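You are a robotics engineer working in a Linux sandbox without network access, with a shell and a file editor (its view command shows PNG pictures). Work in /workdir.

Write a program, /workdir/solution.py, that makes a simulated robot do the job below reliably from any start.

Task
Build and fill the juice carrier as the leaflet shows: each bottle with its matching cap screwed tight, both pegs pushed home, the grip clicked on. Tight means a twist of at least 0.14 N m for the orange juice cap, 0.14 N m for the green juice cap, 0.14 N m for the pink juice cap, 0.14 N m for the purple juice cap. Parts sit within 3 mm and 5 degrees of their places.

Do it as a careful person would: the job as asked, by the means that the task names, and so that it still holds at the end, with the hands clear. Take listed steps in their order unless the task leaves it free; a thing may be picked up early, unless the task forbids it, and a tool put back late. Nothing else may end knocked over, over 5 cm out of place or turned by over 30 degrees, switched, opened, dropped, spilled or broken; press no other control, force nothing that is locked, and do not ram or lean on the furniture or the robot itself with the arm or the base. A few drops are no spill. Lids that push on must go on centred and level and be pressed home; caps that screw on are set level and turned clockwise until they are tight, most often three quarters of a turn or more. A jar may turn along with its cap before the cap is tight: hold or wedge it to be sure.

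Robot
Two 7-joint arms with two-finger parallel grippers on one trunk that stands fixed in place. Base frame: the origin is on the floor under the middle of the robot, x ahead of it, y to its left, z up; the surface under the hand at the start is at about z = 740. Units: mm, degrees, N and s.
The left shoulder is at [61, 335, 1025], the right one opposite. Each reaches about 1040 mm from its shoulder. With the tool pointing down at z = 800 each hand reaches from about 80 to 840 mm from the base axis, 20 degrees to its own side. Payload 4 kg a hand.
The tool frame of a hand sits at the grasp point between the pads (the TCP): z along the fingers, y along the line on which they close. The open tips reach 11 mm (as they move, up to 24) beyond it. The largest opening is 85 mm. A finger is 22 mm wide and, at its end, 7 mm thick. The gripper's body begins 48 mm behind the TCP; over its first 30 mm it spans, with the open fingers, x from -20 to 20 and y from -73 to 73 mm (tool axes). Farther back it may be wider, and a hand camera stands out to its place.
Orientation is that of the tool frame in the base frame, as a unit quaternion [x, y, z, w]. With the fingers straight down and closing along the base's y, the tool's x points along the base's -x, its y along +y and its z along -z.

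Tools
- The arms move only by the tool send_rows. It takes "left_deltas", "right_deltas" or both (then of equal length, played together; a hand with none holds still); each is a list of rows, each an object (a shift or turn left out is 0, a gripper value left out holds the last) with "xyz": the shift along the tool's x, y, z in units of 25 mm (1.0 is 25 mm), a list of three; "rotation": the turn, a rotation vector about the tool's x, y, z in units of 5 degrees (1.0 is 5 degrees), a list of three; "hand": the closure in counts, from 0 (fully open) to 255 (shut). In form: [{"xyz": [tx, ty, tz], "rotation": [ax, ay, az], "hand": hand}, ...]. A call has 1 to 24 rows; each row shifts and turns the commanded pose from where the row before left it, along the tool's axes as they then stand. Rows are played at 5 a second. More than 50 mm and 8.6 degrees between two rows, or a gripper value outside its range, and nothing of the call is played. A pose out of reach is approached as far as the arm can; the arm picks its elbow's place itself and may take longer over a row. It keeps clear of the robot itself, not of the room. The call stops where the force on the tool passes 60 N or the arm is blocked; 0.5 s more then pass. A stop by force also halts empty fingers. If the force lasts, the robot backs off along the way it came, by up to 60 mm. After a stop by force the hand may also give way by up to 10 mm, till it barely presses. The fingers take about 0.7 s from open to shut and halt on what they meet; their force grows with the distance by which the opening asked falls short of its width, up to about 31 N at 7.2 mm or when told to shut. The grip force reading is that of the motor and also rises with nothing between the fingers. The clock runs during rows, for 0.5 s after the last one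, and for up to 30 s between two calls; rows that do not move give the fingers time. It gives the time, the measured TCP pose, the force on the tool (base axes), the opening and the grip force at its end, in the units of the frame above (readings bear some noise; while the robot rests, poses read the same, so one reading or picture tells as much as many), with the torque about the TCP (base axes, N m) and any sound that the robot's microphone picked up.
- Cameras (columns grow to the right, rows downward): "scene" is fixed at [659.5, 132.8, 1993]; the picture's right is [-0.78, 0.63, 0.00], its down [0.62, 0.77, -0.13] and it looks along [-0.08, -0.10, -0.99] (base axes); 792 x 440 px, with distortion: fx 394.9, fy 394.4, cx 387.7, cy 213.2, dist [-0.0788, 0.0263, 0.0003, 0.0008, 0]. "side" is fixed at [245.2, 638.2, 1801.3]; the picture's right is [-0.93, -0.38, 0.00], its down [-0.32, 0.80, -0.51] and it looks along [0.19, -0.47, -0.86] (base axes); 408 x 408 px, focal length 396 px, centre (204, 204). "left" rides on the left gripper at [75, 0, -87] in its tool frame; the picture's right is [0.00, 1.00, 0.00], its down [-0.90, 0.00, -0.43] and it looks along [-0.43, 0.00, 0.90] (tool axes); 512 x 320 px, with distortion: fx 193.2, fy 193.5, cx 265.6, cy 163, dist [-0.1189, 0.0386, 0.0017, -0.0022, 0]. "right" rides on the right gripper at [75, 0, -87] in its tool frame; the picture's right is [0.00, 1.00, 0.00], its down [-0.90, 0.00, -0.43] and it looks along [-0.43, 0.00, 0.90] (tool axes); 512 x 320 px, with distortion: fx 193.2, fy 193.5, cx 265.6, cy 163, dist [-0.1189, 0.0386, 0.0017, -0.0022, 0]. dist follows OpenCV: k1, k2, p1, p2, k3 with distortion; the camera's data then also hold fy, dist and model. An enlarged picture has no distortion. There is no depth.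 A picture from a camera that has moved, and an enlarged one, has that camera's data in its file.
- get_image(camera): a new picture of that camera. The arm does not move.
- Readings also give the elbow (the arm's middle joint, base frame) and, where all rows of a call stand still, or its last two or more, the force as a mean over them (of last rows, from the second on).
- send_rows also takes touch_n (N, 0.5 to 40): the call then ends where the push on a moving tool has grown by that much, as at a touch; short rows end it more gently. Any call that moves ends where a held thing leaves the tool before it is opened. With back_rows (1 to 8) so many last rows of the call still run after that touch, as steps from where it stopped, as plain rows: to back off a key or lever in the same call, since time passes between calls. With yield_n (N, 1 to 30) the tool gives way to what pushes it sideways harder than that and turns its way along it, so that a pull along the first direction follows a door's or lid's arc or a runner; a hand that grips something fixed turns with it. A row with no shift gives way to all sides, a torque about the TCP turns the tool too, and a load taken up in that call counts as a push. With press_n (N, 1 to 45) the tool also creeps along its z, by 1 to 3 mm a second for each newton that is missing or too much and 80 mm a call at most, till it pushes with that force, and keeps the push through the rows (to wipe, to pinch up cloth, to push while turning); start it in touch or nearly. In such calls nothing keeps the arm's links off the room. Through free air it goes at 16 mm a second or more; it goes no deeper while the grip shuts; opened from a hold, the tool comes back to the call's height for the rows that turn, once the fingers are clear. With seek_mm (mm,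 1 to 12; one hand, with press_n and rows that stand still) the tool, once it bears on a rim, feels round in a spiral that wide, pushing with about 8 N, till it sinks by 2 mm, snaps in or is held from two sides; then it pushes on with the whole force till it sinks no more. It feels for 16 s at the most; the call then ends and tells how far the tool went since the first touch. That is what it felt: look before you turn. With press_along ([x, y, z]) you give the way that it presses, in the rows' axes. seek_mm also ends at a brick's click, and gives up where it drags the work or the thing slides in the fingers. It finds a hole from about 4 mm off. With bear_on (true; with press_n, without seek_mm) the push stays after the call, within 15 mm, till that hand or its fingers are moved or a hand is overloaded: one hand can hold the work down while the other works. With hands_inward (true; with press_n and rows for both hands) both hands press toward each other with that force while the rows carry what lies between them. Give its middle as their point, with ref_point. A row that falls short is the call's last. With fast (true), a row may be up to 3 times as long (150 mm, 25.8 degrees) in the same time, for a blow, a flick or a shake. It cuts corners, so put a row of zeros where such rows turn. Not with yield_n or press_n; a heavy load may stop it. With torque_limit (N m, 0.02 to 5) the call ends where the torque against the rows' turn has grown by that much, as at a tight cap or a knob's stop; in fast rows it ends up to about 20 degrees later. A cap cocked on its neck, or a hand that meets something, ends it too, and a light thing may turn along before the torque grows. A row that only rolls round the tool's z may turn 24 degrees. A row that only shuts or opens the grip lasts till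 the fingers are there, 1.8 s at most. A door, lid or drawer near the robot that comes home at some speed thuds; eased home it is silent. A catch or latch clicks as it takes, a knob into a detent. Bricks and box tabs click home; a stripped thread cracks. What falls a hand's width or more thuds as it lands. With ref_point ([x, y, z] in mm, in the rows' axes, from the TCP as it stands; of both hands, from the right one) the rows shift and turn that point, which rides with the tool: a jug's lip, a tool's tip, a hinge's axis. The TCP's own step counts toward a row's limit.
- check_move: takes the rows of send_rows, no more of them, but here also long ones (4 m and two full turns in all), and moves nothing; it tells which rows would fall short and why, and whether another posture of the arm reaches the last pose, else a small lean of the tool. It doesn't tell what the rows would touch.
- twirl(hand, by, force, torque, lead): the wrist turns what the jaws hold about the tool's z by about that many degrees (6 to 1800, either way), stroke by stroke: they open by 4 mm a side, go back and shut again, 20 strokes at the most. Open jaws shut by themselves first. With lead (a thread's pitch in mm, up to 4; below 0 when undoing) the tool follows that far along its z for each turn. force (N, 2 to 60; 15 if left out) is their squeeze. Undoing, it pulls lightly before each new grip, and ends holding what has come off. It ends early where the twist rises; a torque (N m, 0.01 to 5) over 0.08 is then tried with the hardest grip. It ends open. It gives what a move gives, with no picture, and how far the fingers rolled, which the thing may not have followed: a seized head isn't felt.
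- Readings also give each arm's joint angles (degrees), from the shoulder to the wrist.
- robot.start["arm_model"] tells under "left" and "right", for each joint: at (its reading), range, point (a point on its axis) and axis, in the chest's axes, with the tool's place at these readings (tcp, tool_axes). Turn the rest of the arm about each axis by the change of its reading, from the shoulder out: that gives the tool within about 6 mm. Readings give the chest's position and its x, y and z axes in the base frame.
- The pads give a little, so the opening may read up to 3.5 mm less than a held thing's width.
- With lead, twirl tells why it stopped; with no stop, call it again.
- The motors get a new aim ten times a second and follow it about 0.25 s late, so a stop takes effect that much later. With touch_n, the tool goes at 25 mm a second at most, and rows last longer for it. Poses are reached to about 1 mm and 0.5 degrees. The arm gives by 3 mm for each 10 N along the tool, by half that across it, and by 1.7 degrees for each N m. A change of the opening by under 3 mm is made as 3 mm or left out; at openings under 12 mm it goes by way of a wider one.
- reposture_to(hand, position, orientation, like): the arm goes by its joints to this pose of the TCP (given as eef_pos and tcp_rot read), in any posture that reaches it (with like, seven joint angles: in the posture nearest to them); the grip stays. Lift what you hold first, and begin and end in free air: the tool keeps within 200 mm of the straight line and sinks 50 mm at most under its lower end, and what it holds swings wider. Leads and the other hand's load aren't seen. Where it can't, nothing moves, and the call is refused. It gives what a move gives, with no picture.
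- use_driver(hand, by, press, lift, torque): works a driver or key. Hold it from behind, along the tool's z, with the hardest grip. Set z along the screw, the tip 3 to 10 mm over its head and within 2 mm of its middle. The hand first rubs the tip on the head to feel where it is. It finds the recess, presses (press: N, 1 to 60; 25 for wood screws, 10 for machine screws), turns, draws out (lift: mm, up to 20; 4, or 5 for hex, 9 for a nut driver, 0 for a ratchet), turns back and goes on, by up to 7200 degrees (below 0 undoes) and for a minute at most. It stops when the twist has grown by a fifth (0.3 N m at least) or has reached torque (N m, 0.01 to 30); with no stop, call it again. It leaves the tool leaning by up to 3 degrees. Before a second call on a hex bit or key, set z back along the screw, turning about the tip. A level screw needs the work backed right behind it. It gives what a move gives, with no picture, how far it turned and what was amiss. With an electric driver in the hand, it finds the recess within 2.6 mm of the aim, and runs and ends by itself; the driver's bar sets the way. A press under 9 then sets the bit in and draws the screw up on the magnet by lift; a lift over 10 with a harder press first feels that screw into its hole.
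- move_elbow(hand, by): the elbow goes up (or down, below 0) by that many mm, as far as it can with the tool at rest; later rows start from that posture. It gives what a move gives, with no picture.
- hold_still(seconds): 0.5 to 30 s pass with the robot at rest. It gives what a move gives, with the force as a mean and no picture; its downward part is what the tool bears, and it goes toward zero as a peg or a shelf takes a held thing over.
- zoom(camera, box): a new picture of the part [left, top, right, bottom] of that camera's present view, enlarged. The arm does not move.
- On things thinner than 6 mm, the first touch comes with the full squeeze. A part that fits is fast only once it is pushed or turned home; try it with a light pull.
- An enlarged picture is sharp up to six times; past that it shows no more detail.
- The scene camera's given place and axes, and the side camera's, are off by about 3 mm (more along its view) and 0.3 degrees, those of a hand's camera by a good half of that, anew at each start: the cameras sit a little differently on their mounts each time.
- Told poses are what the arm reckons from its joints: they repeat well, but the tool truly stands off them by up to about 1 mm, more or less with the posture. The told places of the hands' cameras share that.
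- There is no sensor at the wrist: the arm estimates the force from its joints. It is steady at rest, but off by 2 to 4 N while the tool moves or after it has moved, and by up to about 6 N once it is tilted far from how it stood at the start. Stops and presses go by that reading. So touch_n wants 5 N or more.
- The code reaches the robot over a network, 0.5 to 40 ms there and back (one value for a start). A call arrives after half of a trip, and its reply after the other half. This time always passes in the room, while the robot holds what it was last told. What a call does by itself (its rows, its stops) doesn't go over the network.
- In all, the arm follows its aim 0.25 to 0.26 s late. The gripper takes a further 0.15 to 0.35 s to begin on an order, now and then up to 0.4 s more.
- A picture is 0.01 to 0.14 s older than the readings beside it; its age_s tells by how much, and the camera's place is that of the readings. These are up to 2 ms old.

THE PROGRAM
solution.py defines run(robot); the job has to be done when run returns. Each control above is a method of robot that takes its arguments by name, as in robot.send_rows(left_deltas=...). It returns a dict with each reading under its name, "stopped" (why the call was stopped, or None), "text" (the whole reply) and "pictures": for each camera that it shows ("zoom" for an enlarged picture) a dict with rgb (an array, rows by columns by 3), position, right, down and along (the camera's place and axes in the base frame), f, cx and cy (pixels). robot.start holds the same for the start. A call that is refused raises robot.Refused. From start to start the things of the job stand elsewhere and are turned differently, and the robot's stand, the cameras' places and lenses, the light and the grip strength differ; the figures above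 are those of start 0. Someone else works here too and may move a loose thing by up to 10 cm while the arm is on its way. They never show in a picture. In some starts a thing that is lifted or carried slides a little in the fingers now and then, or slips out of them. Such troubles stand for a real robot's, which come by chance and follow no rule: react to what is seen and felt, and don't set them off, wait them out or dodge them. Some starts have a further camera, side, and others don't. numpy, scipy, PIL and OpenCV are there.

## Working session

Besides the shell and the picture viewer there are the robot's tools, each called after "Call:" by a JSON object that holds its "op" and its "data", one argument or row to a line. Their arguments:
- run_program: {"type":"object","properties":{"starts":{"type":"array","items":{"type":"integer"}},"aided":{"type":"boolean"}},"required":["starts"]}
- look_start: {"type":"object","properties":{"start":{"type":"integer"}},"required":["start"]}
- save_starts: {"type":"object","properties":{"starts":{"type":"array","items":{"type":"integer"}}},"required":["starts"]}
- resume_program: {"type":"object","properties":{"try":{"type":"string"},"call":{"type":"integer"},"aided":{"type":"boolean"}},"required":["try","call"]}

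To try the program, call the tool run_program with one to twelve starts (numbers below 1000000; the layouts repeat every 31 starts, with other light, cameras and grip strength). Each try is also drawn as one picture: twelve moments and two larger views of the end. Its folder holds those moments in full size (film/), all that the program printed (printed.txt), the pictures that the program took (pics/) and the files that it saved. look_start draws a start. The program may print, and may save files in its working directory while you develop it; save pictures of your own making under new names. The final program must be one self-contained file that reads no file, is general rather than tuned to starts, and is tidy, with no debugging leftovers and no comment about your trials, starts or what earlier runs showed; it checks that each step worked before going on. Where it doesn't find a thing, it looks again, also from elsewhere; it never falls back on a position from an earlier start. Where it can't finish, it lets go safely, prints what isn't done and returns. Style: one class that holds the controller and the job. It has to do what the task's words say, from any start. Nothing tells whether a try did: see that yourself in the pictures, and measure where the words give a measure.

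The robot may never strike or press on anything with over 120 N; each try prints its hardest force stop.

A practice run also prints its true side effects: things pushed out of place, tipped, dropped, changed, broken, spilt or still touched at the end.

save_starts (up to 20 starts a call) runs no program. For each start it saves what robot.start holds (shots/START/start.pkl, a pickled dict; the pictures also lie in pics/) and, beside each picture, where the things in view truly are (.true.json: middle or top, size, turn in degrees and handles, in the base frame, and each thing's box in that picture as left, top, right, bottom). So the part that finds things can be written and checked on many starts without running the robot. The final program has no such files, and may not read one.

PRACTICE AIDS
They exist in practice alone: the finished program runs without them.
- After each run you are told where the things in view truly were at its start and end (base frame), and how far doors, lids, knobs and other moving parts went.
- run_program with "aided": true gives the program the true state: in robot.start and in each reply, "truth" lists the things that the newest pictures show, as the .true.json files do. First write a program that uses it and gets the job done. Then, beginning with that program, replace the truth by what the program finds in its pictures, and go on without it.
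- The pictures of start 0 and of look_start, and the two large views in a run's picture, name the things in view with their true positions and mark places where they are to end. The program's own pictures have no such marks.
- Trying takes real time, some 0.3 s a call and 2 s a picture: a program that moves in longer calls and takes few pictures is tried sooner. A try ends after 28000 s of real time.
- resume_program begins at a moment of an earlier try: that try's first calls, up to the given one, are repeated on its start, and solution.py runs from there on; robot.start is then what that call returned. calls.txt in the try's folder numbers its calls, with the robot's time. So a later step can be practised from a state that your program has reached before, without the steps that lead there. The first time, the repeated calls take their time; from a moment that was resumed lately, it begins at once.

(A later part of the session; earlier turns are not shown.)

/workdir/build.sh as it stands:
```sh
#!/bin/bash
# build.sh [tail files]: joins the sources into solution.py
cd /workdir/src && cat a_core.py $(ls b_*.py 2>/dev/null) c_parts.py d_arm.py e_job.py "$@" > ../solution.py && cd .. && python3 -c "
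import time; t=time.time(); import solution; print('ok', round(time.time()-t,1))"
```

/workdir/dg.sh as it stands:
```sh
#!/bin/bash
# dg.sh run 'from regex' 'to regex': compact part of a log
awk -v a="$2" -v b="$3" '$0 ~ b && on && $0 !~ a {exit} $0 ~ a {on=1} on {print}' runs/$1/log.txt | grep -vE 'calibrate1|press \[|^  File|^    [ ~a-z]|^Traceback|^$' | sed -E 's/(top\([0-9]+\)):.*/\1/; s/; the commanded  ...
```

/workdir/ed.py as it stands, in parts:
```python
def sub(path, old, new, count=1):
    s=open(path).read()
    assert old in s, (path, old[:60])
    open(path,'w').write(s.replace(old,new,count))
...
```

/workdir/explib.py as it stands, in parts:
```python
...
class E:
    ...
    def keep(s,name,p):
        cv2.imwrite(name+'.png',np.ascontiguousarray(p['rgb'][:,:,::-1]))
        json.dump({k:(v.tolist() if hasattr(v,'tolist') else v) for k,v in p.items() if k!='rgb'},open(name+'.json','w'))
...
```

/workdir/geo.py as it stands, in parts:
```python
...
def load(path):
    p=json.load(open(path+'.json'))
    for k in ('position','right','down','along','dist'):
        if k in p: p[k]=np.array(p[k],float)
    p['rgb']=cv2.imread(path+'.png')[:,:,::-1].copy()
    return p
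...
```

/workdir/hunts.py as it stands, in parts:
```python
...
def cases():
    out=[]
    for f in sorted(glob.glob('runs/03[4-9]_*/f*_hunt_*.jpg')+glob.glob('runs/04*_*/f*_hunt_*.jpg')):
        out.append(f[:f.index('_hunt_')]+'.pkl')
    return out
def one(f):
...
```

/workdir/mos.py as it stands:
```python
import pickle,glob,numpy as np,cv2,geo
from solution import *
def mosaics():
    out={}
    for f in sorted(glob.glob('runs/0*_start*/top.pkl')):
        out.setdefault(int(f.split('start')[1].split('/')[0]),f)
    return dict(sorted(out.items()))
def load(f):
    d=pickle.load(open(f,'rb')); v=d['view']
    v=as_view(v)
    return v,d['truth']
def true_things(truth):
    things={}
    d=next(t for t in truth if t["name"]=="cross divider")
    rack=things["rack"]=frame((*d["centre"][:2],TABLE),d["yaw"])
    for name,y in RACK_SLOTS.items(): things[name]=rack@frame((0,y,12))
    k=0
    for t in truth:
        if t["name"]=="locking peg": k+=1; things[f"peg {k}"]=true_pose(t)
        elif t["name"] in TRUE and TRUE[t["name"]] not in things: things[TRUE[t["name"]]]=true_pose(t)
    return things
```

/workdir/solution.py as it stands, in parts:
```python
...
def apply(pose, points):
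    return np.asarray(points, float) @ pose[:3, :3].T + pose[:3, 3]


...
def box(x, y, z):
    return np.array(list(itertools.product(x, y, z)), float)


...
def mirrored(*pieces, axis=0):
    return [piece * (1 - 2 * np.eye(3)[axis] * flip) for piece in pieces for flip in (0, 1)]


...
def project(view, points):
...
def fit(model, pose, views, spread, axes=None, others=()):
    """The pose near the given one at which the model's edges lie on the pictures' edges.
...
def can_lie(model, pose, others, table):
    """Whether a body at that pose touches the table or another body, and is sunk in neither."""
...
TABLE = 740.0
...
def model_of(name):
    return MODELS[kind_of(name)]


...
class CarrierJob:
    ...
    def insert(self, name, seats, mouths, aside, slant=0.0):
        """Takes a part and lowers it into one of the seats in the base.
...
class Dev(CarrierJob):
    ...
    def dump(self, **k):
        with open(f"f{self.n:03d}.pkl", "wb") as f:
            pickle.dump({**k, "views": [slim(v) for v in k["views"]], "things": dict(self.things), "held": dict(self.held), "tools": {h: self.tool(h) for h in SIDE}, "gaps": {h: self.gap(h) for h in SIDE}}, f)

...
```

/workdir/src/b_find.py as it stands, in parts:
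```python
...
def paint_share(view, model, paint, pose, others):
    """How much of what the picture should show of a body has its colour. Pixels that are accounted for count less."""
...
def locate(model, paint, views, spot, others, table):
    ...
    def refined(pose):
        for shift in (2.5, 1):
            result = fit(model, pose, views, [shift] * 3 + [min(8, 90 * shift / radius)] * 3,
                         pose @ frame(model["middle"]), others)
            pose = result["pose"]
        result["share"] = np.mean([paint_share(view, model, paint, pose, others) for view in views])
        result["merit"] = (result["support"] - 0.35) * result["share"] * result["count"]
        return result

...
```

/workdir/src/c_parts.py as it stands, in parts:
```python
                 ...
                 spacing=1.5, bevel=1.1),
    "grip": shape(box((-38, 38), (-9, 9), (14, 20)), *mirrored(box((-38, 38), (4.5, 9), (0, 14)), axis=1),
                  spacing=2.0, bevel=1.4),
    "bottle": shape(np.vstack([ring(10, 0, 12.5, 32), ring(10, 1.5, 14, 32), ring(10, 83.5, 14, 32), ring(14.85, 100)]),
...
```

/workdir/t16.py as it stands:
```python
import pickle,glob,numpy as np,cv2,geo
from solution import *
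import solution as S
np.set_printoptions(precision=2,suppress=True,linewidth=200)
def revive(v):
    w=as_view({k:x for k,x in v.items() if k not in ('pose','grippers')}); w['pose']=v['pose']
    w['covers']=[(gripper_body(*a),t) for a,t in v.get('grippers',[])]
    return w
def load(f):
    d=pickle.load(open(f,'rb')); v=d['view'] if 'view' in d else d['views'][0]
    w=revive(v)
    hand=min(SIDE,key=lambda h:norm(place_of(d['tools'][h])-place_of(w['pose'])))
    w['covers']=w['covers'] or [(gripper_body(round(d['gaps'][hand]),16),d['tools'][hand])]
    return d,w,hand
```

Call:
{"op": "run_program", "data": {
  "starts": [7,8,9,10],
  "aided": true
}}

```text
start 7: the program ran to its end; ended at 2200 s after 1050 calls; force stops 0; side effects: none; picture: runs/037_start7/film.png
truly, at the start (base frame, mm): carrier base middle [690.0, 71.0, 779.0], turned 93.0 degrees; plain slat middle [628.0, 249.0, 767.0], turned -77.0 degrees; green slat middle [594.0, 241.0, 767.0], turned -77.0 degrees; plain slat middle [696.0, 265.0, 767.0], turned -77.0 degrees; green slat middle [662.0, 257.0, 767.0], turned -77.0 degrees; cross divider middle [730.0, 273.0, 782.0], turned -77.0 degrees; handle board middle [769.0, 282.0, 844.0], turned -77.0 degrees; locking peg middle [618.0, 409.0, 748.0], turned 111.0 degrees; locking peg middle [713.0, 428.0, 748.0], turned -94.0 degrees; mango juice bottle middle [761.0, -165.0, 799.0], turned -12.0 degrees; lime juice bottle middle [414.0, -248.0, 799.0], turned 23.0 degrees; guava juice bottle middle [743.0, -82.0, 799.0], turned -79.0 degrees; grape juice bottle middle [535.0, -199.0, 799.0], turned -3.0 degrees; orange juice cap middle [442.0, -467.0, 747.0], turned 179.0 degrees; green juice cap middle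 [440.0, 38.0, 747.0], turned -64.0 degrees; pink juice cap middle [657.0, -106.0, 747.0], turned 19.0 degrees
truly, at the end (base frame, mm): carrier base middle [470.0, 1.0, 779.0], turned 88.0 degrees; plain slat middle [407.0, 3.0, 767.0], turned -92.0 degrees; green slat middle [407.0, 3.0, 797.0], turned 88.0 degrees; plain slat middle [533.0, -1.0, 767.0], turned -92.0 degrees; green slat middle [533.0, -1.0, 797.0], turned -92.0 degrees; cross divider middle [470.0, 1.0, 782.0], turned -2.0 degrees; handle board middle [470.0, 1.0, 844.0], turned -92.0 degrees; locking peg middle [472.0, 71.0, 800.0], turned 88.0 degrees; locking peg middle [468.0, -69.0, 799.0], turned -92.0 degrees; mango juice bottle middle [503.0, -31.0, 811.0], turned -3.0 degrees; lime juice bottle middle [505.0, 31.0, 811.0], turned 87.0 degrees; guava juice bottle middle [437.0, 33.0, 811.0], turned -93.0 degrees; grape juice bottle middle [436.0, -29.0, 811.0], turned 87.0 degrees; orange juice cap middle [503.0, -31.0, 865.0], turned 88.0 degrees; green juice cap middle [505.0, 31.0, 865.0], turned 155.0 degrees; pink juice cap middle [437.0, 33.0, 865.0], turned -46.0 degrees
/workdir/runs/037_start7
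placing the base: the green cap slipped out of the fingers
placing the base: the base slipped out of the fingers
green slat 1: the green slat 1 slipped out of the fingers
divider: the divider does not go in
purple bottle: the purple bottle slipped out of the fingers
pink bottle: the pink bottle slipped out of the fingers
peg 1: the peg 1 slipped out of the fingers
peg 2: the peg 2 slipped out of the fingers
grip: the grip slipped out of the fingers
The carrier is built and filled.

start 8: the program ran to its end; ended at 1991 s after 954 calls; force stops 0; side effects: none; picture: runs/037_start8/film.png
truly, at the start (base frame, mm): carrier base middle [509.0, -55.0, 779.0], turned 8.0 degrees; plain slat middle [592.0, 173.0, 767.0], turned -83.0 degrees; green slat middle [557.0, 169.0, 767.0], turned -83.0 degrees; plain slat middle [661.0, 183.0, 767.0], turned -83.0 degrees; green slat middle [626.0, 178.0, 767.0], turned -83.0 degrees; cross divider middle [696.0, 187.0, 782.0], turned -83.0 degrees; handle board middle [735.0, 192.0, 844.0], turned -83.0 degrees; locking peg middle [586.0, 338.0, 748.0], turned -10.0 degrees; locking peg middle [672.0, 299.0, 748.0], turned 112.0 degrees; mango juice bottle middle [647.0, -37.0, 799.0], turned -155.0 degrees; lime juice bottle middle [477.0, -401.0, 799.0], turned -109.0 degrees; guava juice bottle middle [729.0, -478.0, 799.0], turned 46.0 degrees; grape juice bottle middle [683.0, -300.0, 799.0], turned -74.0 degrees; orange juice cap middle [684.0, -367.0, 747.0], turned 98.0 degrees; green juice cap middle [474.0, -227.0, 747.0], turned -125.0 degrees; pink juice cap middle [448.0, -565.0, 747.0], turned -55.0 degrees
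truly, at the end (base frame, mm): carrier base middle [442.0, -15.0, 779.0], turned 96.0 degrees; plain slat middle [380.0, -22.0, 767.0], turned -84.0 degrees; green slat middle [380.0, -22.0, 797.0], turned -84.0 degrees; plain slat middle [505.0, -9.0, 767.0], turned -84.0 degrees; green slat middle [505.0, -9.0, 797.0], turned -84.0 degrees; cross divider middle [442.0, -15.0, 782.0], turned 6.0 degrees; handle board middle [442.0, -15.0, 844.0], turned -84.0 degrees; locking peg middle [435.0, 55.0, 799.0], turned 96.0 degrees; locking peg middle [449.0, -85.0, 800.0], turned -84.0 degrees; mango juice bottle middle [481.0, -43.0, 811.0], turned 95.0 degrees; lime juice bottle middle [473.0, 19.0, 811.0], turned 4.0 degrees; guava juice bottle middle [406.0, 12.0, 811.0], turned -176.0 degrees; grape juice bottle middle [414.0, -49.0, 811.0], turned 5.0 degrees; orange juice cap middle [481.0, -43.0, 865.0], turned 135.0 degrees; green juice cap middle [473.0, 19.0, 865.0], turned -93.0 degrees; pink juice cap middle [406.0, 12.0, 865.0], turned -91.0 degrees
/workdir/runs/037_start8
pink bottle: the pink bottle slipped out of the fingers
orange bottle: the orange bottle slipped out of the fingers
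pink cap: the pink cap slipped out of the fingers
peg 1: the peg 1 slipped out of the fingers
grip: the grip slipped out of the fingers
grip: there was no room to grip the grip
grip: the grip does not go over the handle
grip: the grip does not go over the handle
The carrier is built and filled.

start 9: the program ran to its end; ended at 2177 s after 1048 calls; force stops 0; side effects: none; picture: runs/037_start9/film.png
truly, at the start (base frame, mm): carrier base middle [604.0, 98.0, 779.0], turned -96.0 degrees; plain slat middle [621.0, 309.0, 767.0], turned -98.0 degrees; green slat middle [586.0, 314.0, 767.0], turned -98.0 degrees; plain slat middle [690.0, 299.0, 767.0], turned -98.0 degrees; green slat middle [656.0, 304.0, 767.0], turned -98.0 degrees; cross divider middle [725.0, 295.0, 782.0], turned -98.0 degrees; handle board middle [764.0, 289.0, 844.0], turned -98.0 degrees; locking peg middle [485.0, 297.0, 748.0], turned 10.0 degrees; locking peg middle [659.0, 424.0, 748.0], turned 59.0 degrees; mango juice bottle middle [388.0, 21.0, 799.0], turned 154.0 degrees; lime juice bottle middle [801.0, -320.0, 799.0], turned 176.0 degrees; guava juice bottle middle [723.0, -81.0, 799.0], turned 91.0 degrees; grape juice bottle middle [588.0, -135.0, 799.0], turned 148.0 degrees; orange juice cap middle [632.0, -37.0, 747.0], turned 62.0 degrees; green juice cap middle [659.0, -259.0, 747.0], turned -48.0 degrees; pink juice cap middle [480.0, 10.0, 747.0], turned -77.0 degrees
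truly, at the end (base frame, mm): carrier base middle [444.0, 2.0, 779.0], turned -96.0 degrees; plain slat middle [382.0, 8.0, 767.0], turned -96.0 degrees; green slat middle [383.0, 8.0, 797.0], turned -96.0 degrees; plain slat middle [506.0, -6.0, 767.0], turned -96.0 degrees; green slat middle [506.0, -5.0, 797.0], turned -96.0 degrees; cross divider middle [444.0, 1.0, 782.0], turned -6.0 degrees; handle board middle [444.0, 2.0, 844.0], turned -96.0 degrees; locking peg middle [436.0, -68.0, 799.0], turned -96.0 degrees; locking peg middle [451.0, 72.0, 800.0], turned 84.0 degrees; mango juice bottle middle [474.0, -33.0, 811.0], turned 172.0 degrees; lime juice bottle middle [479.0, 30.0, 811.0], turned 172.0 degrees; guava juice bottle middle [414.0, 37.0, 811.0], turned 173.0 degrees; grape juice bottle middle [408.0, -27.0, 811.0], turned 172.0 degrees; orange juice cap middle [474.0, -33.0, 865.0], turned 35.0 degrees; green juice cap middle [479.0, 30.0, 865.0], turned 156.0 degrees; pink juice cap middle [414.0, 37.0, 865.0], turned -21.0 degrees
/workdir/runs/037_start9
placing the base: the orange bottle slipped out of the fingers
divider: the divider slipped out of the fingers
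purple bottle: the purple bottle slipped out of the fingers
pink bottle: the pink bottle slipped out of the fingers
pink bottle: the pink bottle does not go in
green bottle: the green bottle slipped out of the fingers
orange cap: the orange cap slipped out of the fingers
peg 1: the peg 1 slipped out of the fingers
grip: the grip slipped out of the fingers
The carrier is built and filled.

start 10: the program ran to its end; ended at 2171 s after 1001 calls; force stops 0; side effects: cr grip on the floor; picture: runs/037_start10/film.png
truly, at the start (base frame, mm): carrier base middle [757.0, -130.0, 779.0], turned 157.0 degrees; plain slat middle [612.0, 120.0, 767.0], turned -93.0 degrees; green slat middle [577.0, 122.0, 767.0], turned -93.0 degrees; plain slat middle [682.0, 117.0, 767.0], turned -93.0 degrees; green slat middle [647.0, 119.0, 767.0], turned -93.0 degrees; cross divider middle [717.0, 115.0, 782.0], turned -93.0 degrees; handle board middle [757.0, 113.0, 844.0], turned -93.0 degrees; locking peg middle [634.0, 219.0, 748.0], turned 162.0 degrees; locking peg middle [760.0, 395.0, 748.0], turned 131.0 degrees; mango juice bottle middle [458.0, -14.0, 799.0], turned 175.0 degrees; lime juice bottle middle [591.0, -312.0, 799.0], turned -85.0 degrees; guava juice bottle middle [603.0, -594.0, 799.0], turned 29.0 degrees; grape juice bottle middle [597.0, -205.0, 799.0], turned 133.0 degrees; orange juice cap middle [663.0, -480.0, 747.0], turned 47.0 degrees; green juice cap middle [755.0, -402.0, 747.0], turned -101.0 degrees; pink juice cap middle [687.0, -296.0, 747.0], turned 63.0 degrees
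truly, at the end (base frame, mm): carrier base middle [449.0, 11.0, 779.0], turned 87.0 degrees; plain slat middle [386.0, 13.0, 767.0], turned -93.0 degrees; green slat middle [386.0, 13.0, 797.0], turned -93.0 degrees; plain slat middle [512.0, 8.0, 767.0], turned -93.0 degrees; green slat middle [512.0, 8.0, 797.0], turned -93.0 degrees; cross divider middle [449.0, 11.0, 782.0], turned -2.0 degrees; handle board middle [449.0, 11.0, 844.0], turned -93.0 degrees; locking peg middle [446.0, -59.0, 799.0], turned -93.0 degrees; locking peg middle [452.0, 81.0, 800.0], turned 87.0 degrees; mango juice bottle middle [482.0, -22.0, 811.0], turned 176.0 degrees; lime juice bottle middle [484.0, 41.0, 811.0], turned 86.0 degrees; guava juice bottle middle [416.0, 44.0, 811.0], turned 87.0 degrees; grape juice bottle middle [415.0, -19.0, 811.0], turned 176.0 degrees; orange juice cap middle [482.0, -22.0, 865.0], turned -107.0 degrees; green juice cap middle [484.0, 41.0, 865.0], turned -46.0 degrees; pink juice cap middle [416.0, 44.0, 865.0], turned 1.0 degrees
/workdir/runs/037_start10
plain slat 2: the plain slat 2 slipped out of the fingers
green bottle: the green bottle slipped out of the fingers
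green bottle: the right hand did not get to its goal
drawing back: the right hand did not get to its goal
drawing back: the green bottle slipped out of the fingers
green cap: the green cap slipped out of the fingers
peg 1: the peg 1 slipped out of the fingers
peg 2: the peg 2 slipped out of the fingers
grip: the grip slipped out of the fingers
grip: the grip does not go over the handle
grip: the grip is not where it was
grip: the grip is nowhere to be seen
The carrier is built and filled.
```

```bash
cd /workdir; ./dg.sh 037_start10 '^== grip' '^== clearing' 170 | head -44; echo; ./dg.sh 037_start8 '^== grip' '^== clearing' 170 | grep -v "top(\|^==" | head -50
```

```text
== grip call 848 clock 1815.4
 f170 top(3)
 take grip left [882. 152. 760. -7. -34. 168.] [13. 69. 0. 52. 1. 24. -2.]
 f171 inspect1 grip: sup 0.77/152 col 1.00 at [887.1 152.5 739.3] 78.5 d [ 1.2 -0.6 -0.7] [-0. -0. 0.5]
 [857] shut left 75.9 [-0.1 0.1 1.7]
 DROP grip [888. 152. 764.] base [449. 11. 740.]
 [860] shut left 0.0 [ 0.4 -0.1 2. ]
!! grip Setback('the grip slipped out of the fingers')
== drawing back call 860 clock 1842.6
 [861] stopped in row 2 (left hand): the held thing left the tool
== grip call 861 clock 1843.5
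 f173 HUNT grip at [225. 57. 760.] views 3: sup 0.42/200 col 0.75 mid [180.3 129.3 776.7] up [ 0.98 -0.07 -0.2 ]
 f174 HUNT grip at [887. 151. 780.] views 3: sup 0.50/658 col 0.95 mid [887.6 166.3 749.3] up [ 0. -1. -0.03]
 f172 top(7)
 take grip left [882. 167. 758. -3. -30. 174.] [ 13. 72. 0. 43. 6. 36. -12.]
 f175 inspect1 grip: sup 0.72/142 col 0.89 at [878. 167.6 749.2] -95.4 d [-0.4 -0.2 0.4] [-0. -0.1 0. ]
 [888] shut left 75.9 [-0.8 -1. 1.4]
 f176 check_load1 grip: sup 0.76/114 at [655. 300.6 773.2] -149.4 d [-1.6 0. -2. ] [ 0.1 -12.2 -0.2]
 [893] stopped in row 5 (left hand): TOUCH
 [893] lower short 5.0 [ 1.9 -0.1 0.1]
 take grip left [664. 284. 763. 26. 15. 120.] [15. 75. 0. 33. 21. 93. 42.]
 f177 inspect1 grip: sup 0.41/152 col 1.00 at [656.7 299.6 749.2] -149.9 d [-1.3 -0.2 1.2] [ 0. -0.1 0. ]
 [900] shut left 75.9 [-0.2 1.4 2.6]
 f178 check_load1 grip: sup 0.83/126 at [654.6 304.6 769.3] -179.8 d [ 5.8 -0. -9.1] [ 0. 3. -0.]
 [905] stopped in row 4 (left hand): TOUCH
 [905] lower short 9.5 [ 2.7 -1.1 -0.3]
 take grip left [655. 300. 772. 0. -0. 180.] [ 3. 55. 0. 72. 0. 53. -3.]
 f179 inspect1 grip: sup 0.51/105 col 0.62 at [656.7 296.6 740.1] -179.9 d [-1.7 3.4 0.1] [-0. -0. 0.1]
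 [912] shut left 20.6 [ 1.4 -0.3 0.8]
 f180 line_up1 handle: sup 0.77/117 col 0.44 at [449.8 11.3 752.2] -92.8 d [-0.5 0.7 0.1] [-0. 0. -0.3]
 f181 side_view1 handle: sup 0.76/262 at [449.8 10.8 751.4] -92.8 d [ 0.6 0. -0.8] [0. 0. 0.]
 f182 check_load2 grip: sup 0.53/282 at [423.1 11.8 947.6] 87.7 d [-0.5 0.7 -0.3] [ 0.1 2.5 -0. ]
 [922] stopped in row 11 (left hand): TOUCH
 [923] stopped in row 3 (left hand): TOUCH
 [923] lower short 16.6 [ 0.3 1.9 -0.4]
!! grip Setback('the grip does not go over the handle')
== drawing back call 923 clock 1973.5
 f183 top(7)
 f184 check_load1 grip: sup 0.60/129 at [505.8 575.3 763.9] 120.0 d [-0. -0.1 -0.2] [-0. 0.1 -0. ]
 [937] lower short 4.1 [-0.4 1.2 0.3]
 [938] None ['heard: thud'] [[-9.5, 48.3, 29.4, 93.9, -27.4, 44.9, 110.0]]
== grip call 939 clock 2004.1
 f185 top(2)
 take grip left [505. 575. 772. 0. -0. 120.] [-28. 45. 0. 94. 0. 41. 88.]

 take grip right [391. 123. 772. -0. -0. -93.] [54. 51. 0. 80. 0. 49. 33.]
 f167 inspect1 grip: sup 0.78/107 col 0.96 at [390.9 121. 739.8] 86.9 d [-1.7 -0.2 -0.2] [-0. -0. -0.5]
 [819] shut right 18.0 [ 0.1 0.1 -1. ]
 [821] None ['heard: thud'] [[34.4, 43.0, -34.0, 74.9, 23.9, 69.2, 18.2]]
 DROP grip [395. 104. 885.] base [443. -15. 739.]
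 [823] shut right 0.0 [ 0.6 0.2 -2.4]
!! grip Setback('the grip slipped out of the fingers')
 f169 HUNT grip at [ 776. -717. 760.] views 3: None
 f170 HUNT grip at [395. 104. 780.] views 3: sup 0.57/639 col 0.85 mid [385.6 117.2 750.3] up [-0. 0.99 0.13]
 [850] stopped in row 12 (left hand): TOUCH
!! grip Setback('there was no room to grip the grip')
 f172 HUNT grip at [412. 156. 760.] views 3: sup 0.58/707 col 0.93 mid [407.9 156.1 750.4] up [-0. -0.99 -0.13]
 take grip right [400. 156. 763. 1. -30. 3.] [69. 52. 0. 92. 52. 35. 70.]
 f173 inspect1 grip: sup 0.50/152 col 1.00 at [421.1 156.8 749.6] 92.8 d [ 0. -0.6 -3.2] [ 0. -0.3 -0. ]
 [877] shut right 76.2 [0.5 1.3 0.4]
 f174 check_load1 grip: sup 0.83/126 at [572.9 423.1 771.9] -59.7 d [ 7.8 -0.1 -11.4] [ 0. 4.7 -0. ]
 [883] stopped in row 4 (right hand): TOUCH
 [883] lower short 11.8 [ 1.2 1.8 -1.2]
 take grip left [580. 425. 772. 0. -0. 120.] [-10. 47. 0. 89. 0. 44. 70.]
 f175 inspect1 grip: sup 0.84/106 col 1.00 at [581.8 425.3 740. ] -60.0 d [ 0.6 1.8 -0. ] [0. 0. 0.]
 [892] shut left 20.7 [-0.5 0.3 0.6]
 f176 line_up1 handle: sup 0.84/152 col 0.81 at [442.2 -15.8 751.6] -84.1 d [ 0.9 -0.6 0.2] [ 0. 0. -0.]
 f177 side_view1 handle: sup 0.76/219 at [442.9 -15.1 751.3] -84.1 d [-0.6 0.7 -0.4] [ 0. -0. 0.]
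 f178 check_load2 grip: sup 0.61/270 at [470.5 -10.5 945.9] -83.9 d [-1.1 -0.9 1.8] [ 0. -0.1 -0.1]
 [903] stopped in row 4 (left hand): TOUCH
 [903] lower short 14.5 [ 0.7 -0.8 0. ]
!! grip Setback('the grip does not go over the handle')
 f180 check_load1 grip: sup 0.63/127 at [507.3 574. 761. ] 0.1 d [ 2.1 0.5 -1.8] [ 0. 0.2 -0.2]
 [916] lower short 1.4 [-1.8 -1. 4.3]
 take grip left [505. 575. 772. 0. -0. 180.] [-28. 45. 0. 94. 0. 41. 28.]
 f182 inspect1 grip: sup 0.68/114 col 0.60 at [505.3 574.9 740.2] 0.2 d [ 0.3 -0.1 0.2] [0. 0. 0.2]
 [927] shut left 20.7 [ 0. -1.6 0.1]
 f183 line_up1 handle: sup 0.94/127 col 0.87 at [442. -16.1 751.8] -84.1 d [ 0.3 -0.2 0.2] [0. 0. 0.]
 f184 side_view1 handle: sup 0.75/241 at [442.7 -15.5 751.6] -84.1 d [-0.5 0.7 -0.2] [0. 0. 0.]
 f185 check_load2 grip: sup 0.58/277 at [467.8 -10.3 945.7] -84.1 d [-1.5 -0.7 2.3] [ 0. -0.1 0.1]
 [939] stopped in row 4 (left hand): TOUCH
 [939] lower short 14.3 [0.8 0.2 0.4]
!! grip Setback('the grip does not go over the handle')
!! GIVEN UP grip
 f187 check_load1 grip: sup 0.57/129 at [507.4 574.2 762.9] 0.1 d [ 3.1 0.4 -3.8] [ 0. 1.5 -0. ]
 [951] stopped in row 5 (left hand): TOUCH
 [951] lower short 3.8 [ 0.8 0.8 -1.3]
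```

```bash
cd /workdir; ./dg.sh 037_start10 '^== grip call 939' '^== clearing' 170 | head -14; python3 -c "
import cv2,numpy as np,pickle
rows=[]
for f in ['runs/037_start10/f174.pkl','runs/037_start8/f170.pkl','runs/037_start8/f172.pkl']:
    d=pickle.load(open(f,'rb')); rows.append(np.hstack([(255*(cv2.resize(v['rgb'],(512,320))/255.)**0.55).astype(np.uint8) for v in d['views']])[:,:,::-1])
cv2.imwrite('tmp/v.jpg',np.vstack(rows))"
```

```text
== grip call 939 clock 2004.1
 f185 top(2)
 take grip left [505. 575. 772. 0. -0. 120.] [-28. 45. 0. 94. 0. 41. 88.]
 f186 inspect1 grip: sup 0.10/125 col 0.02 at [502.9 580.5 740. ] 121.2 d [ 5.8 -0.9 0. ] [-0. 0. 1.2]
!! grip Setback('the grip is not where it was')
== drawing back call 943 clock 2015.0
== grip call 944 clock 2017.8
 f188 HUNT grip at [225. 57. 760.] views 3: None
 f189 HUNT grip at [505. 575. 780.] views 3: None
 f190 HUNT grip at [ 946. -786. 760.] views 3: None
 f191 HUNT grip at [542. 52. 760.] views 3: None
 f187 top(2)
!! grip Setback('the grip is nowhere to be seen')
!! GIVEN UP grip
```

View /workdir/tmp/v.jpg

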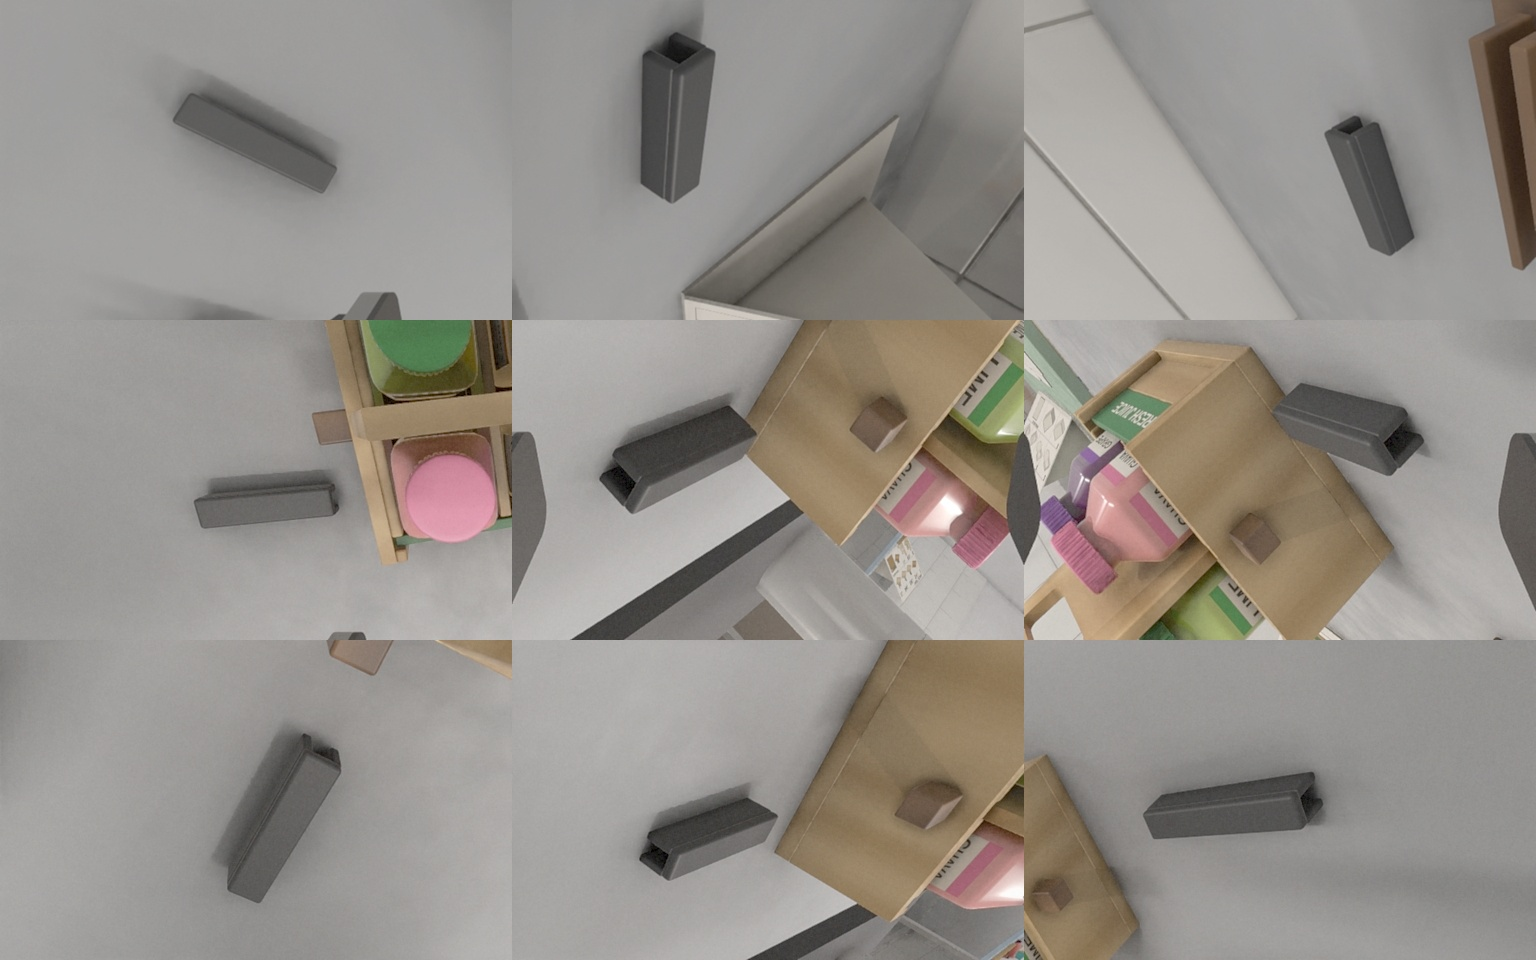

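```bash
cd /workdir; cat > tmp/t.py <<'EOF'
import sys; sys.path.insert(0,'/workdir')
import solution
from hunts import *
of=solution.fit; R=[]
def f(*a,**k):
    r=of(*a,**k); R.append(r); return r
solution.fit=f
for p in sys.argv[1:]:
    R.clear(); print(one(p)); d=pickle.load(open(p,'rb')); m=model_of(d['name'])
    for r in R:
        if 'merit' in r and r['support']>0.42: print(f"   sup {r['support']:.2f}/{r['count']} sh {r['share']:.2f} merit {r['merit']:.0f}",apply(r['pose'],m['middle']).round(1),r['pose'][2,:3].round(2),can_lie(m,r['pose'],[(model_of(o),q) for o,q in d['things'].items()],TABLE))
EOF
python3 tmp/t.py runs/037_start10/f174.pkl runs/037_start8/f172.pkl
```

```text
037_start10/f174.pkl     grip           off   -1 sup 0.50/ 658 col 0.95 err  -1.0 up [ 0.   -1.   -0.03] 5s
   sup 0.43/475 sh 0.94 merit 35 [887.5 166.3 748.7] [-0.01 -1.    0.05] True
   sup 0.45/577 sh 0.90 merit 52 [882.2 166.6 749.1] [-0.    0.79 -0.61] False
   sup 0.49/512 sh 0.87 merit 62 [884.8 166.5 750.2] [ 0.01  1.   -0.09] True
   sup 0.50/658 sh 0.95 merit 91 [887.6 166.3 749.3] [ 0.   -1.   -0.03] True
   sup 0.53/523 sh 0.89 merit 82 [885.8 166.5 750.2] [ 0.   -0.99  0.16] True
   sup 0.43/576 sh 0.72 merit 33 [882.1 166.6 743.8] [-0.01 -0.78 -0.62] False
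   sup 0.49/658 sh 0.95 merit 89 [887.6 166.3 749.4] [-0.    1.   -0.02] True
   sup 0.45/482 sh 0.92 merit 43 [887.4 166.2 749.7] [ 0.02  1.   -0.  ] True
   sup 0.53/523 sh 0.89 merit 82 [885.8 166.5 750.2] [ 0.   -0.99  0.16] True
   sup 0.49/657 sh 0.94 merit 88 [887.6 166.3 749.5] [ 0.   -1.   -0.01] True
   sup 0.49/657 sh 0.94 merit 86 [887.6 166.3 749.5] [ 0.   -1.   -0.01] True
   sup 0.53/472 sh 0.88 merit 75 [885.3 166.4 749.8] [-0.01  0.01  1.  ] True
   sup 0.49/512 sh 0.87 merit 64 [884.8 166.5 750.3] [ 0.01  1.   -0.09] True
   sup 0.48/657 sh 0.94 merit 82 [887.6 166.3 749.6] [-0.01  1.   -0.  ] True
037_start8/f172.pkl      grip           off   -1 sup 0.58/ 707 col 0.93 err  -1.0 up [-0.   -0.99 -0.13] 7s
   sup 0.44/790 sh 0.98 merit 67 [408.4 155.4 749.5] [-0.    0.02 -1.  ] True
   sup 0.43/790 sh 0.98 merit 60 [408.4 155.6 749.6] [ 0.    0.01 -1.  ] True
   sup 0.47/790 sh 0.98 merit 92 [408.5 155.3 749.5] [-0.    0.02 -1.  ] True
   sup 0.50/638 sh 0.94 merit 93 [407.9 156.1 750.4] [ 0.   -0.99  0.13] True
   sup 0.51/638 sh 0.94 merit 96 [407.9 156.1 750.4] [ 0.   -0.99  0.13] True
   sup 0.56/567 sh 0.95 merit 114 [408.2 155.8 750.1] [-0.    0.04  1.  ] True
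   sup 0.45/790 sh 0.98 merit 74 [408.4 155.3 749.5] [ 0.   -0.02 -1.  ] True
   sup 0.58/707 sh 0.93 merit 150 [407.9 156.  750.4] [ 0.    0.99 -0.13] True
   sup 0.46/790 sh 0.98 merit 84 [408.5 155.3 749.5] [-0.    0.02 -1.  ] True
   sup 0.53/589 sh 0.97 merit 106 [408.1 154.8 749.3] [ 0.   -0.99 -0.15] True
   sup 0.56/704 sh 0.95 merit 139 [408.9 154.7 749.9] [-0.01 -1.    0.08] True
   sup 0.45/790 sh 0.98 merit 80 [408.5 155.3 749.5] [ 0.   -0.02 -1.  ] True
   sup 0.43/790 sh 0.98 merit 62 [408.4 155.5 749.7] [-0.    0.01 -1.  ] True
   sup 0.51/638 sh 0.94 merit 97 [407.9 156.1 750.4] [ 0.   -0.99  0.13] True
   sup 0.57/567 sh 0.95 merit 117 [408.2 155.8 750. ] [-0.    0.04  1.  ] True
   sup 0.58/707 sh 0.93 merit 150 [407.9 156.1 750.4] [-0.   -0.99 -0.13] True
```

```bash
cd /workdir; cat > tmp/t.py <<'EOF'
import sys; sys.path.insert(0,'/workdir')
import solution
from hunts import *
of=solution.fit; R=[]
def f(*a,**k):
    r=of(*a,**k); R.append(r); return r
solution.fit=f; rows=[]; keep=[]
for p in sys.argv[1:]:
    R.clear(); one(p); d=pickle.load(open(p,'rb')); m=model_of(d['name'])
    r=max((r for r in R if 'merit' in r and r['pose'][2,2]>0.9),key=lambda r:r['merit']); ims=[]; keep.append((p,r['pose']))
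    for v,P,uv,n,w in r['matches']:
        q=project(v,apply(r['pose'],P)); c=((q.min(0)+q.max(0))/2).astype(int); lo=c-100; k=3
        im=cv2.warpAffine(v['rgb'],np.array([[k,0,-k*lo[0]+1.],[0,k,-k*lo[1]+1]]),(200*k,200*k),flags=cv2.INTER_CUBIC)
        im=(255*(im/140.).clip(0,1)**0.6).astype(np.uint8)
        for a,b,nn,ww in zip(q,uv,n,w):
            ok=abs((a-b)@nn)<1 and ww>0.01
            cv2.circle(im,tuple(int(round(t*16)) for t in (a-lo)*k+1),14,(0,255,255) if ok else (255,0,0),-1,cv2.LINE_AA,4)
        ims.append(im)
    rows.append(np.hstack(ims))
cv2.imwrite('tmp/v.jpg',np.vstack(rows)[:,:,::-1]); pickle.dump(keep,open('tmp/gripposes.pkl','wb'))
EOF
python3 tmp/t.py runs/037_start10/f174.pkl runs/037_start8/f172.pkl
```

```text
(no output)
```

View /workdir/tmp/v.jpg

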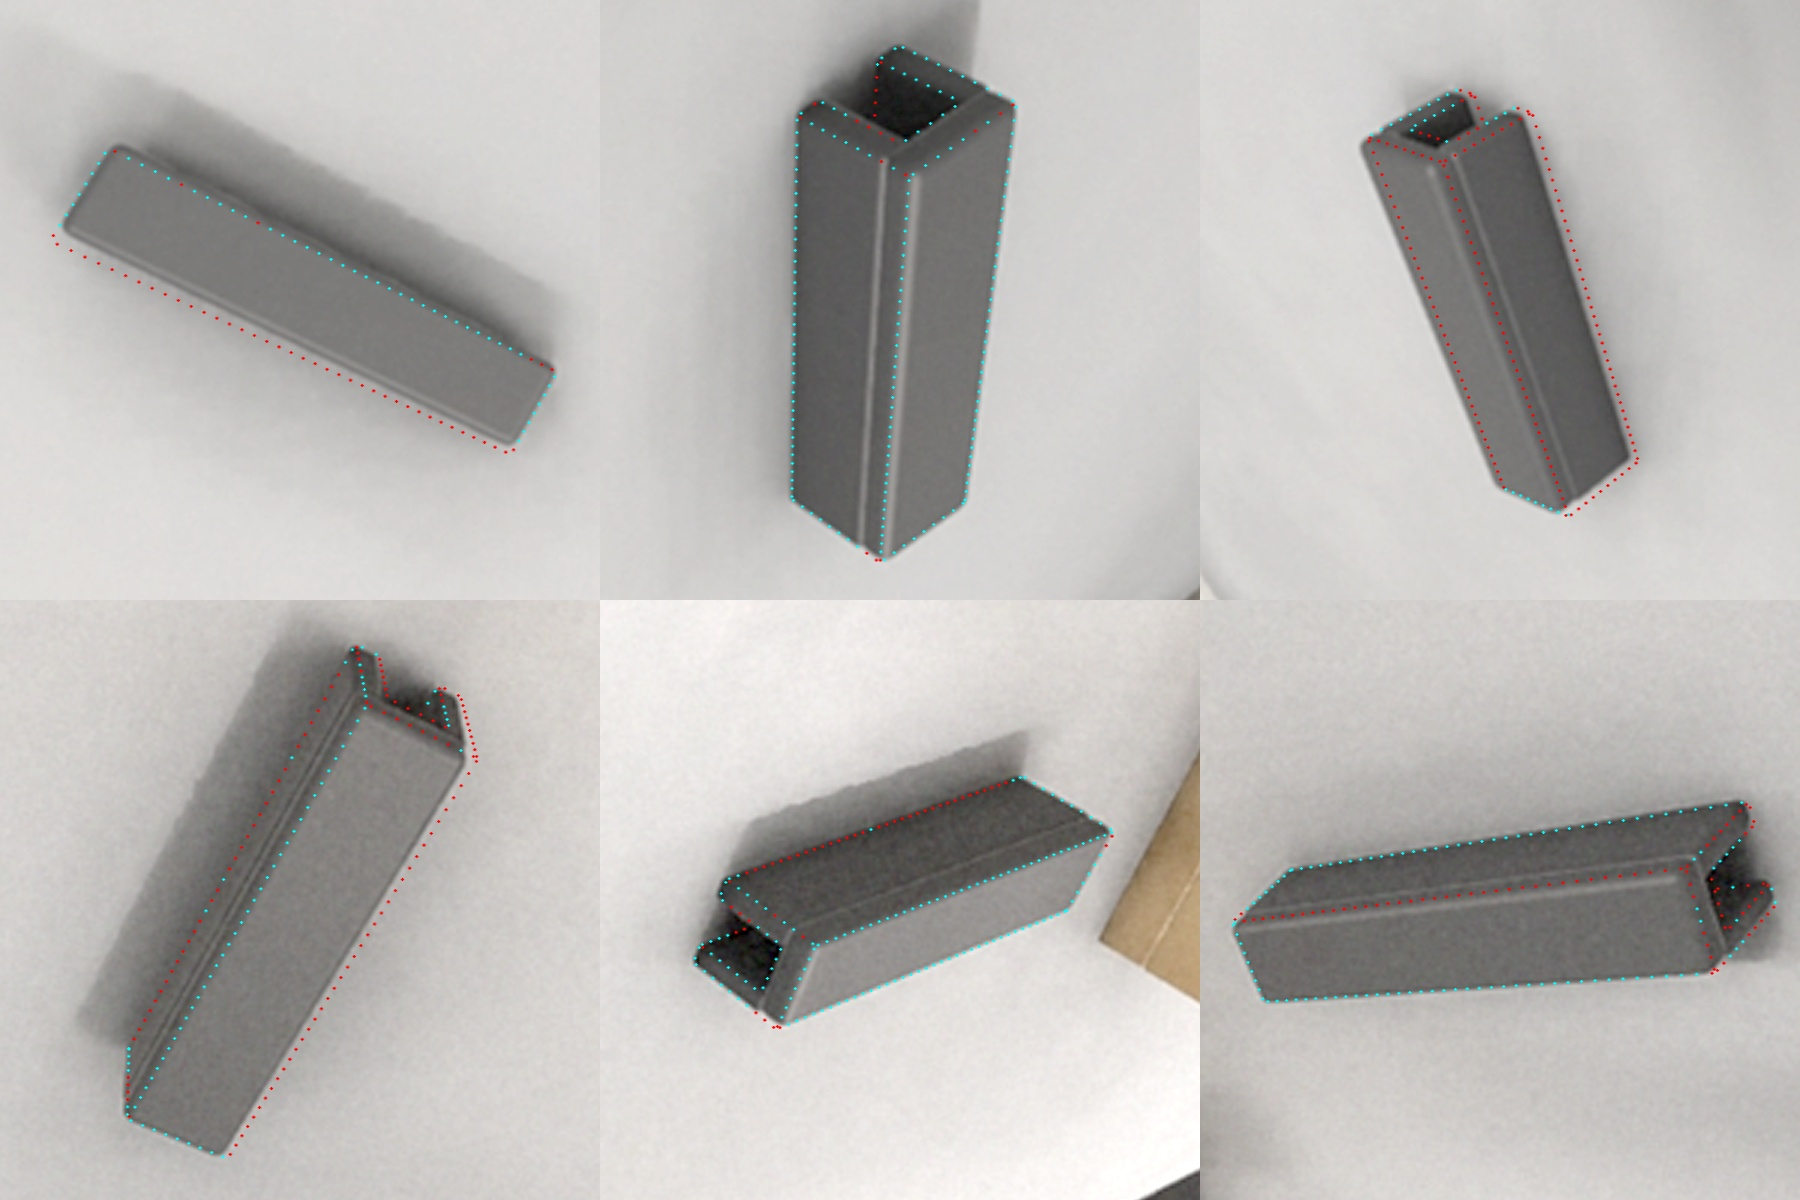

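```bash
cd /workdir; cat > tmp/e1.py <<'EOF'
import sys; sys.path.insert(0,'/workdir')
from ed import *
B='src/b_find.py'; C='src/c_parts.py'
sub(B,'''        result["share"] = np.mean([paint_share(view, model, paint, pose, others) for view in views])
        result["merit"] = (result["support"] - 0.35) * result["share"] * result["count"]
''','''        # Each picture is judged by itself, as the camera's place is only known to a millimetre.
        singles = [fit(model, pose, [view], (0.9, 0.9, 0.9, 0.1, 0.1, 0.1), others=others) for view in views]
        result["support"] = sum(single["support"] * single["count"] for single in singles) / max(1, result["count"])
        result["share"] = np.mean([paint_share(view, model, paint, pose, others) for view in views])
        result["merit"] = (result["support"] - 0.45) * result["share"] * result["count"]
''')
sub(C,'''box((-38, 38), (-9, 9), (14, 20)), *mirrored(box((-38, 38), (4.5, 9), (0, 14)), axis=1),''','''box((-38, 38), (-9, 9), (16, 20)), *mirrored(box((-38, 38), (4.7, 9), (0, 16)), axis=1),''')
sub(C,'spacing=2.0, bevel=1.4),','spacing=2.0, bevel=1.1),')
EOF
python3 tmp/e1.py && ./build.sh dev.py x.py; cat > tmp/t.py <<'EOF'
import sys; sys.path.insert(0,'/workdir')
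import solution
from hunts import *
of=solution.fit; R=[]
def f(*a,**k):
    r=of(*a,**k); R.append(r); return r
solution.fit=f
for p in cases():
    d=pickle.load(open(p,'rb')); m=model_of(d['name'])
    if sys.argv[1] not in d['name']: continue
    R.clear(); print(one(p)); best={}
    for r in sorted((r for r in R if 'merit' in r),key=lambda r:r['merit']):
        if r['support']>0.5: best[int(round(r['pose'][2,2]))]=f"{r['support']:.2f}/{r['count']} m{r['merit']:.0f}"
    if best: print('      ',best)
EOF
python3 tmp/t.py grip
```

```text
ok 0.8
034_start0/f048.pkl      grip           off   -1 sup 0.91/ 414 col 0.85 err  -1.0 up [0.   0.01 1.  ] 8s
       {0: '0.64/529 m76', -1: '0.72/558 m131', 1: '0.91/414 m161'}
036_start1/f187.pkl      grip           off   -1 sup 0.67/ 636 col 0.79 err  -1.0 up [ 0.   -1.   -0.04] 8s
       {-1: '0.54/628 m51', 0: '0.67/636 m111', 1: '0.65/457 m74'}
036_start1/f191.pkl      grip           off   -1  5s
036_start1/f192.pkl      grip           off   -1 sup 0.90/ 366 col 0.84 err  -1.0 up [ 0.   -1.    0.01] 8s
       {-1: '0.53/488 m31', 1: '0.62/341 m48', 0: '0.90/366 m137'}
037_start10/f173.pkl     grip           off   -1 sup 0.32/ 430 col 0.62 err  -1.0 up [-0.    0.93  0.37] 6s
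037_start10/f174.pkl     grip           off   -1 sup 0.76/ 476 col 0.93 err  -1.0 up [0.   0.01 1.  ] 7s
       {0: '0.65/517 m93', -1: '0.58/617 m76', 1: '0.76/476 m137'}
037_start10/f188.pkl     grip           off   -1  5s
       {0: '0.50/141 m2'}
037_start10/f189.pkl     grip           off   -1  1s
037_start10/f190.pkl     grip           off   -1  2s
037_start10/f191.pkl     grip           off   -1  2s
037_start7/f193.pkl      grip           off   -1 sup 0.76/ 508 col 0.97 err  -1.0 up [-0.    0.01  1.  ] 9s
       {0: '0.66/580 m120', -1: '0.52/737 m50', 1: '0.76/508 m155'}
037_start8/f169.pkl      grip           off   -1  1s
037_start8/f170.pkl      grip           off   -1 sup 0.72/ 575 col 0.84 err  -1.0 up [0.   0.02 1.  ] 9s
       {0: '0.61/623 m83', 1: '0.72/575 m130'}
037_start8/f172.pkl      grip           off   -1 sup 0.65/ 574 col 0.95 err  -1.0 up [-0.    0.06  1.  ] 9s
       {0: '0.57/711 m82', 1: '0.65/574 m111'}
037_start9/f194.pkl      grip           off   -1 sup 0.64/ 549 col 0.95 err  -1.0 up [ 0.   -0.07  1.  ] 9s
       {0: '0.57/687 m76', -1: '0.51/765 m46', 1: '0.64/549 m98'}
```

```bash
cd /workdir; python3 -c "
import cv2,numpy as np,glob
from mos import *
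ims=[]
for k,f in mosaics().items():
    im=pickle.load(open(f,'rb'))['view']['rgb'].copy()
    for x,y in ((330,575),(755,575),(330,-575),(755,-575)): cv2.circle(im,(int((800-y)/1.25),int((1250-x)/1.25)),12,(255,0,0),-1)
    im=cv2.resize(im,(384,252),interpolation=cv2.INTER_AREA); cv2.putText(im,str(k),(5,20),0,0.7,(255,0,0),2); ims.append(im)
while len(ims)%5: ims.append(ims[0]*0)
cv2.imwrite('tmp/v.jpg',np.vstack([np.hstack(ims[i:i+5]) for i in range(0,len(ims),5)])[:,:,::-1])"
```

```text
(no output)
```

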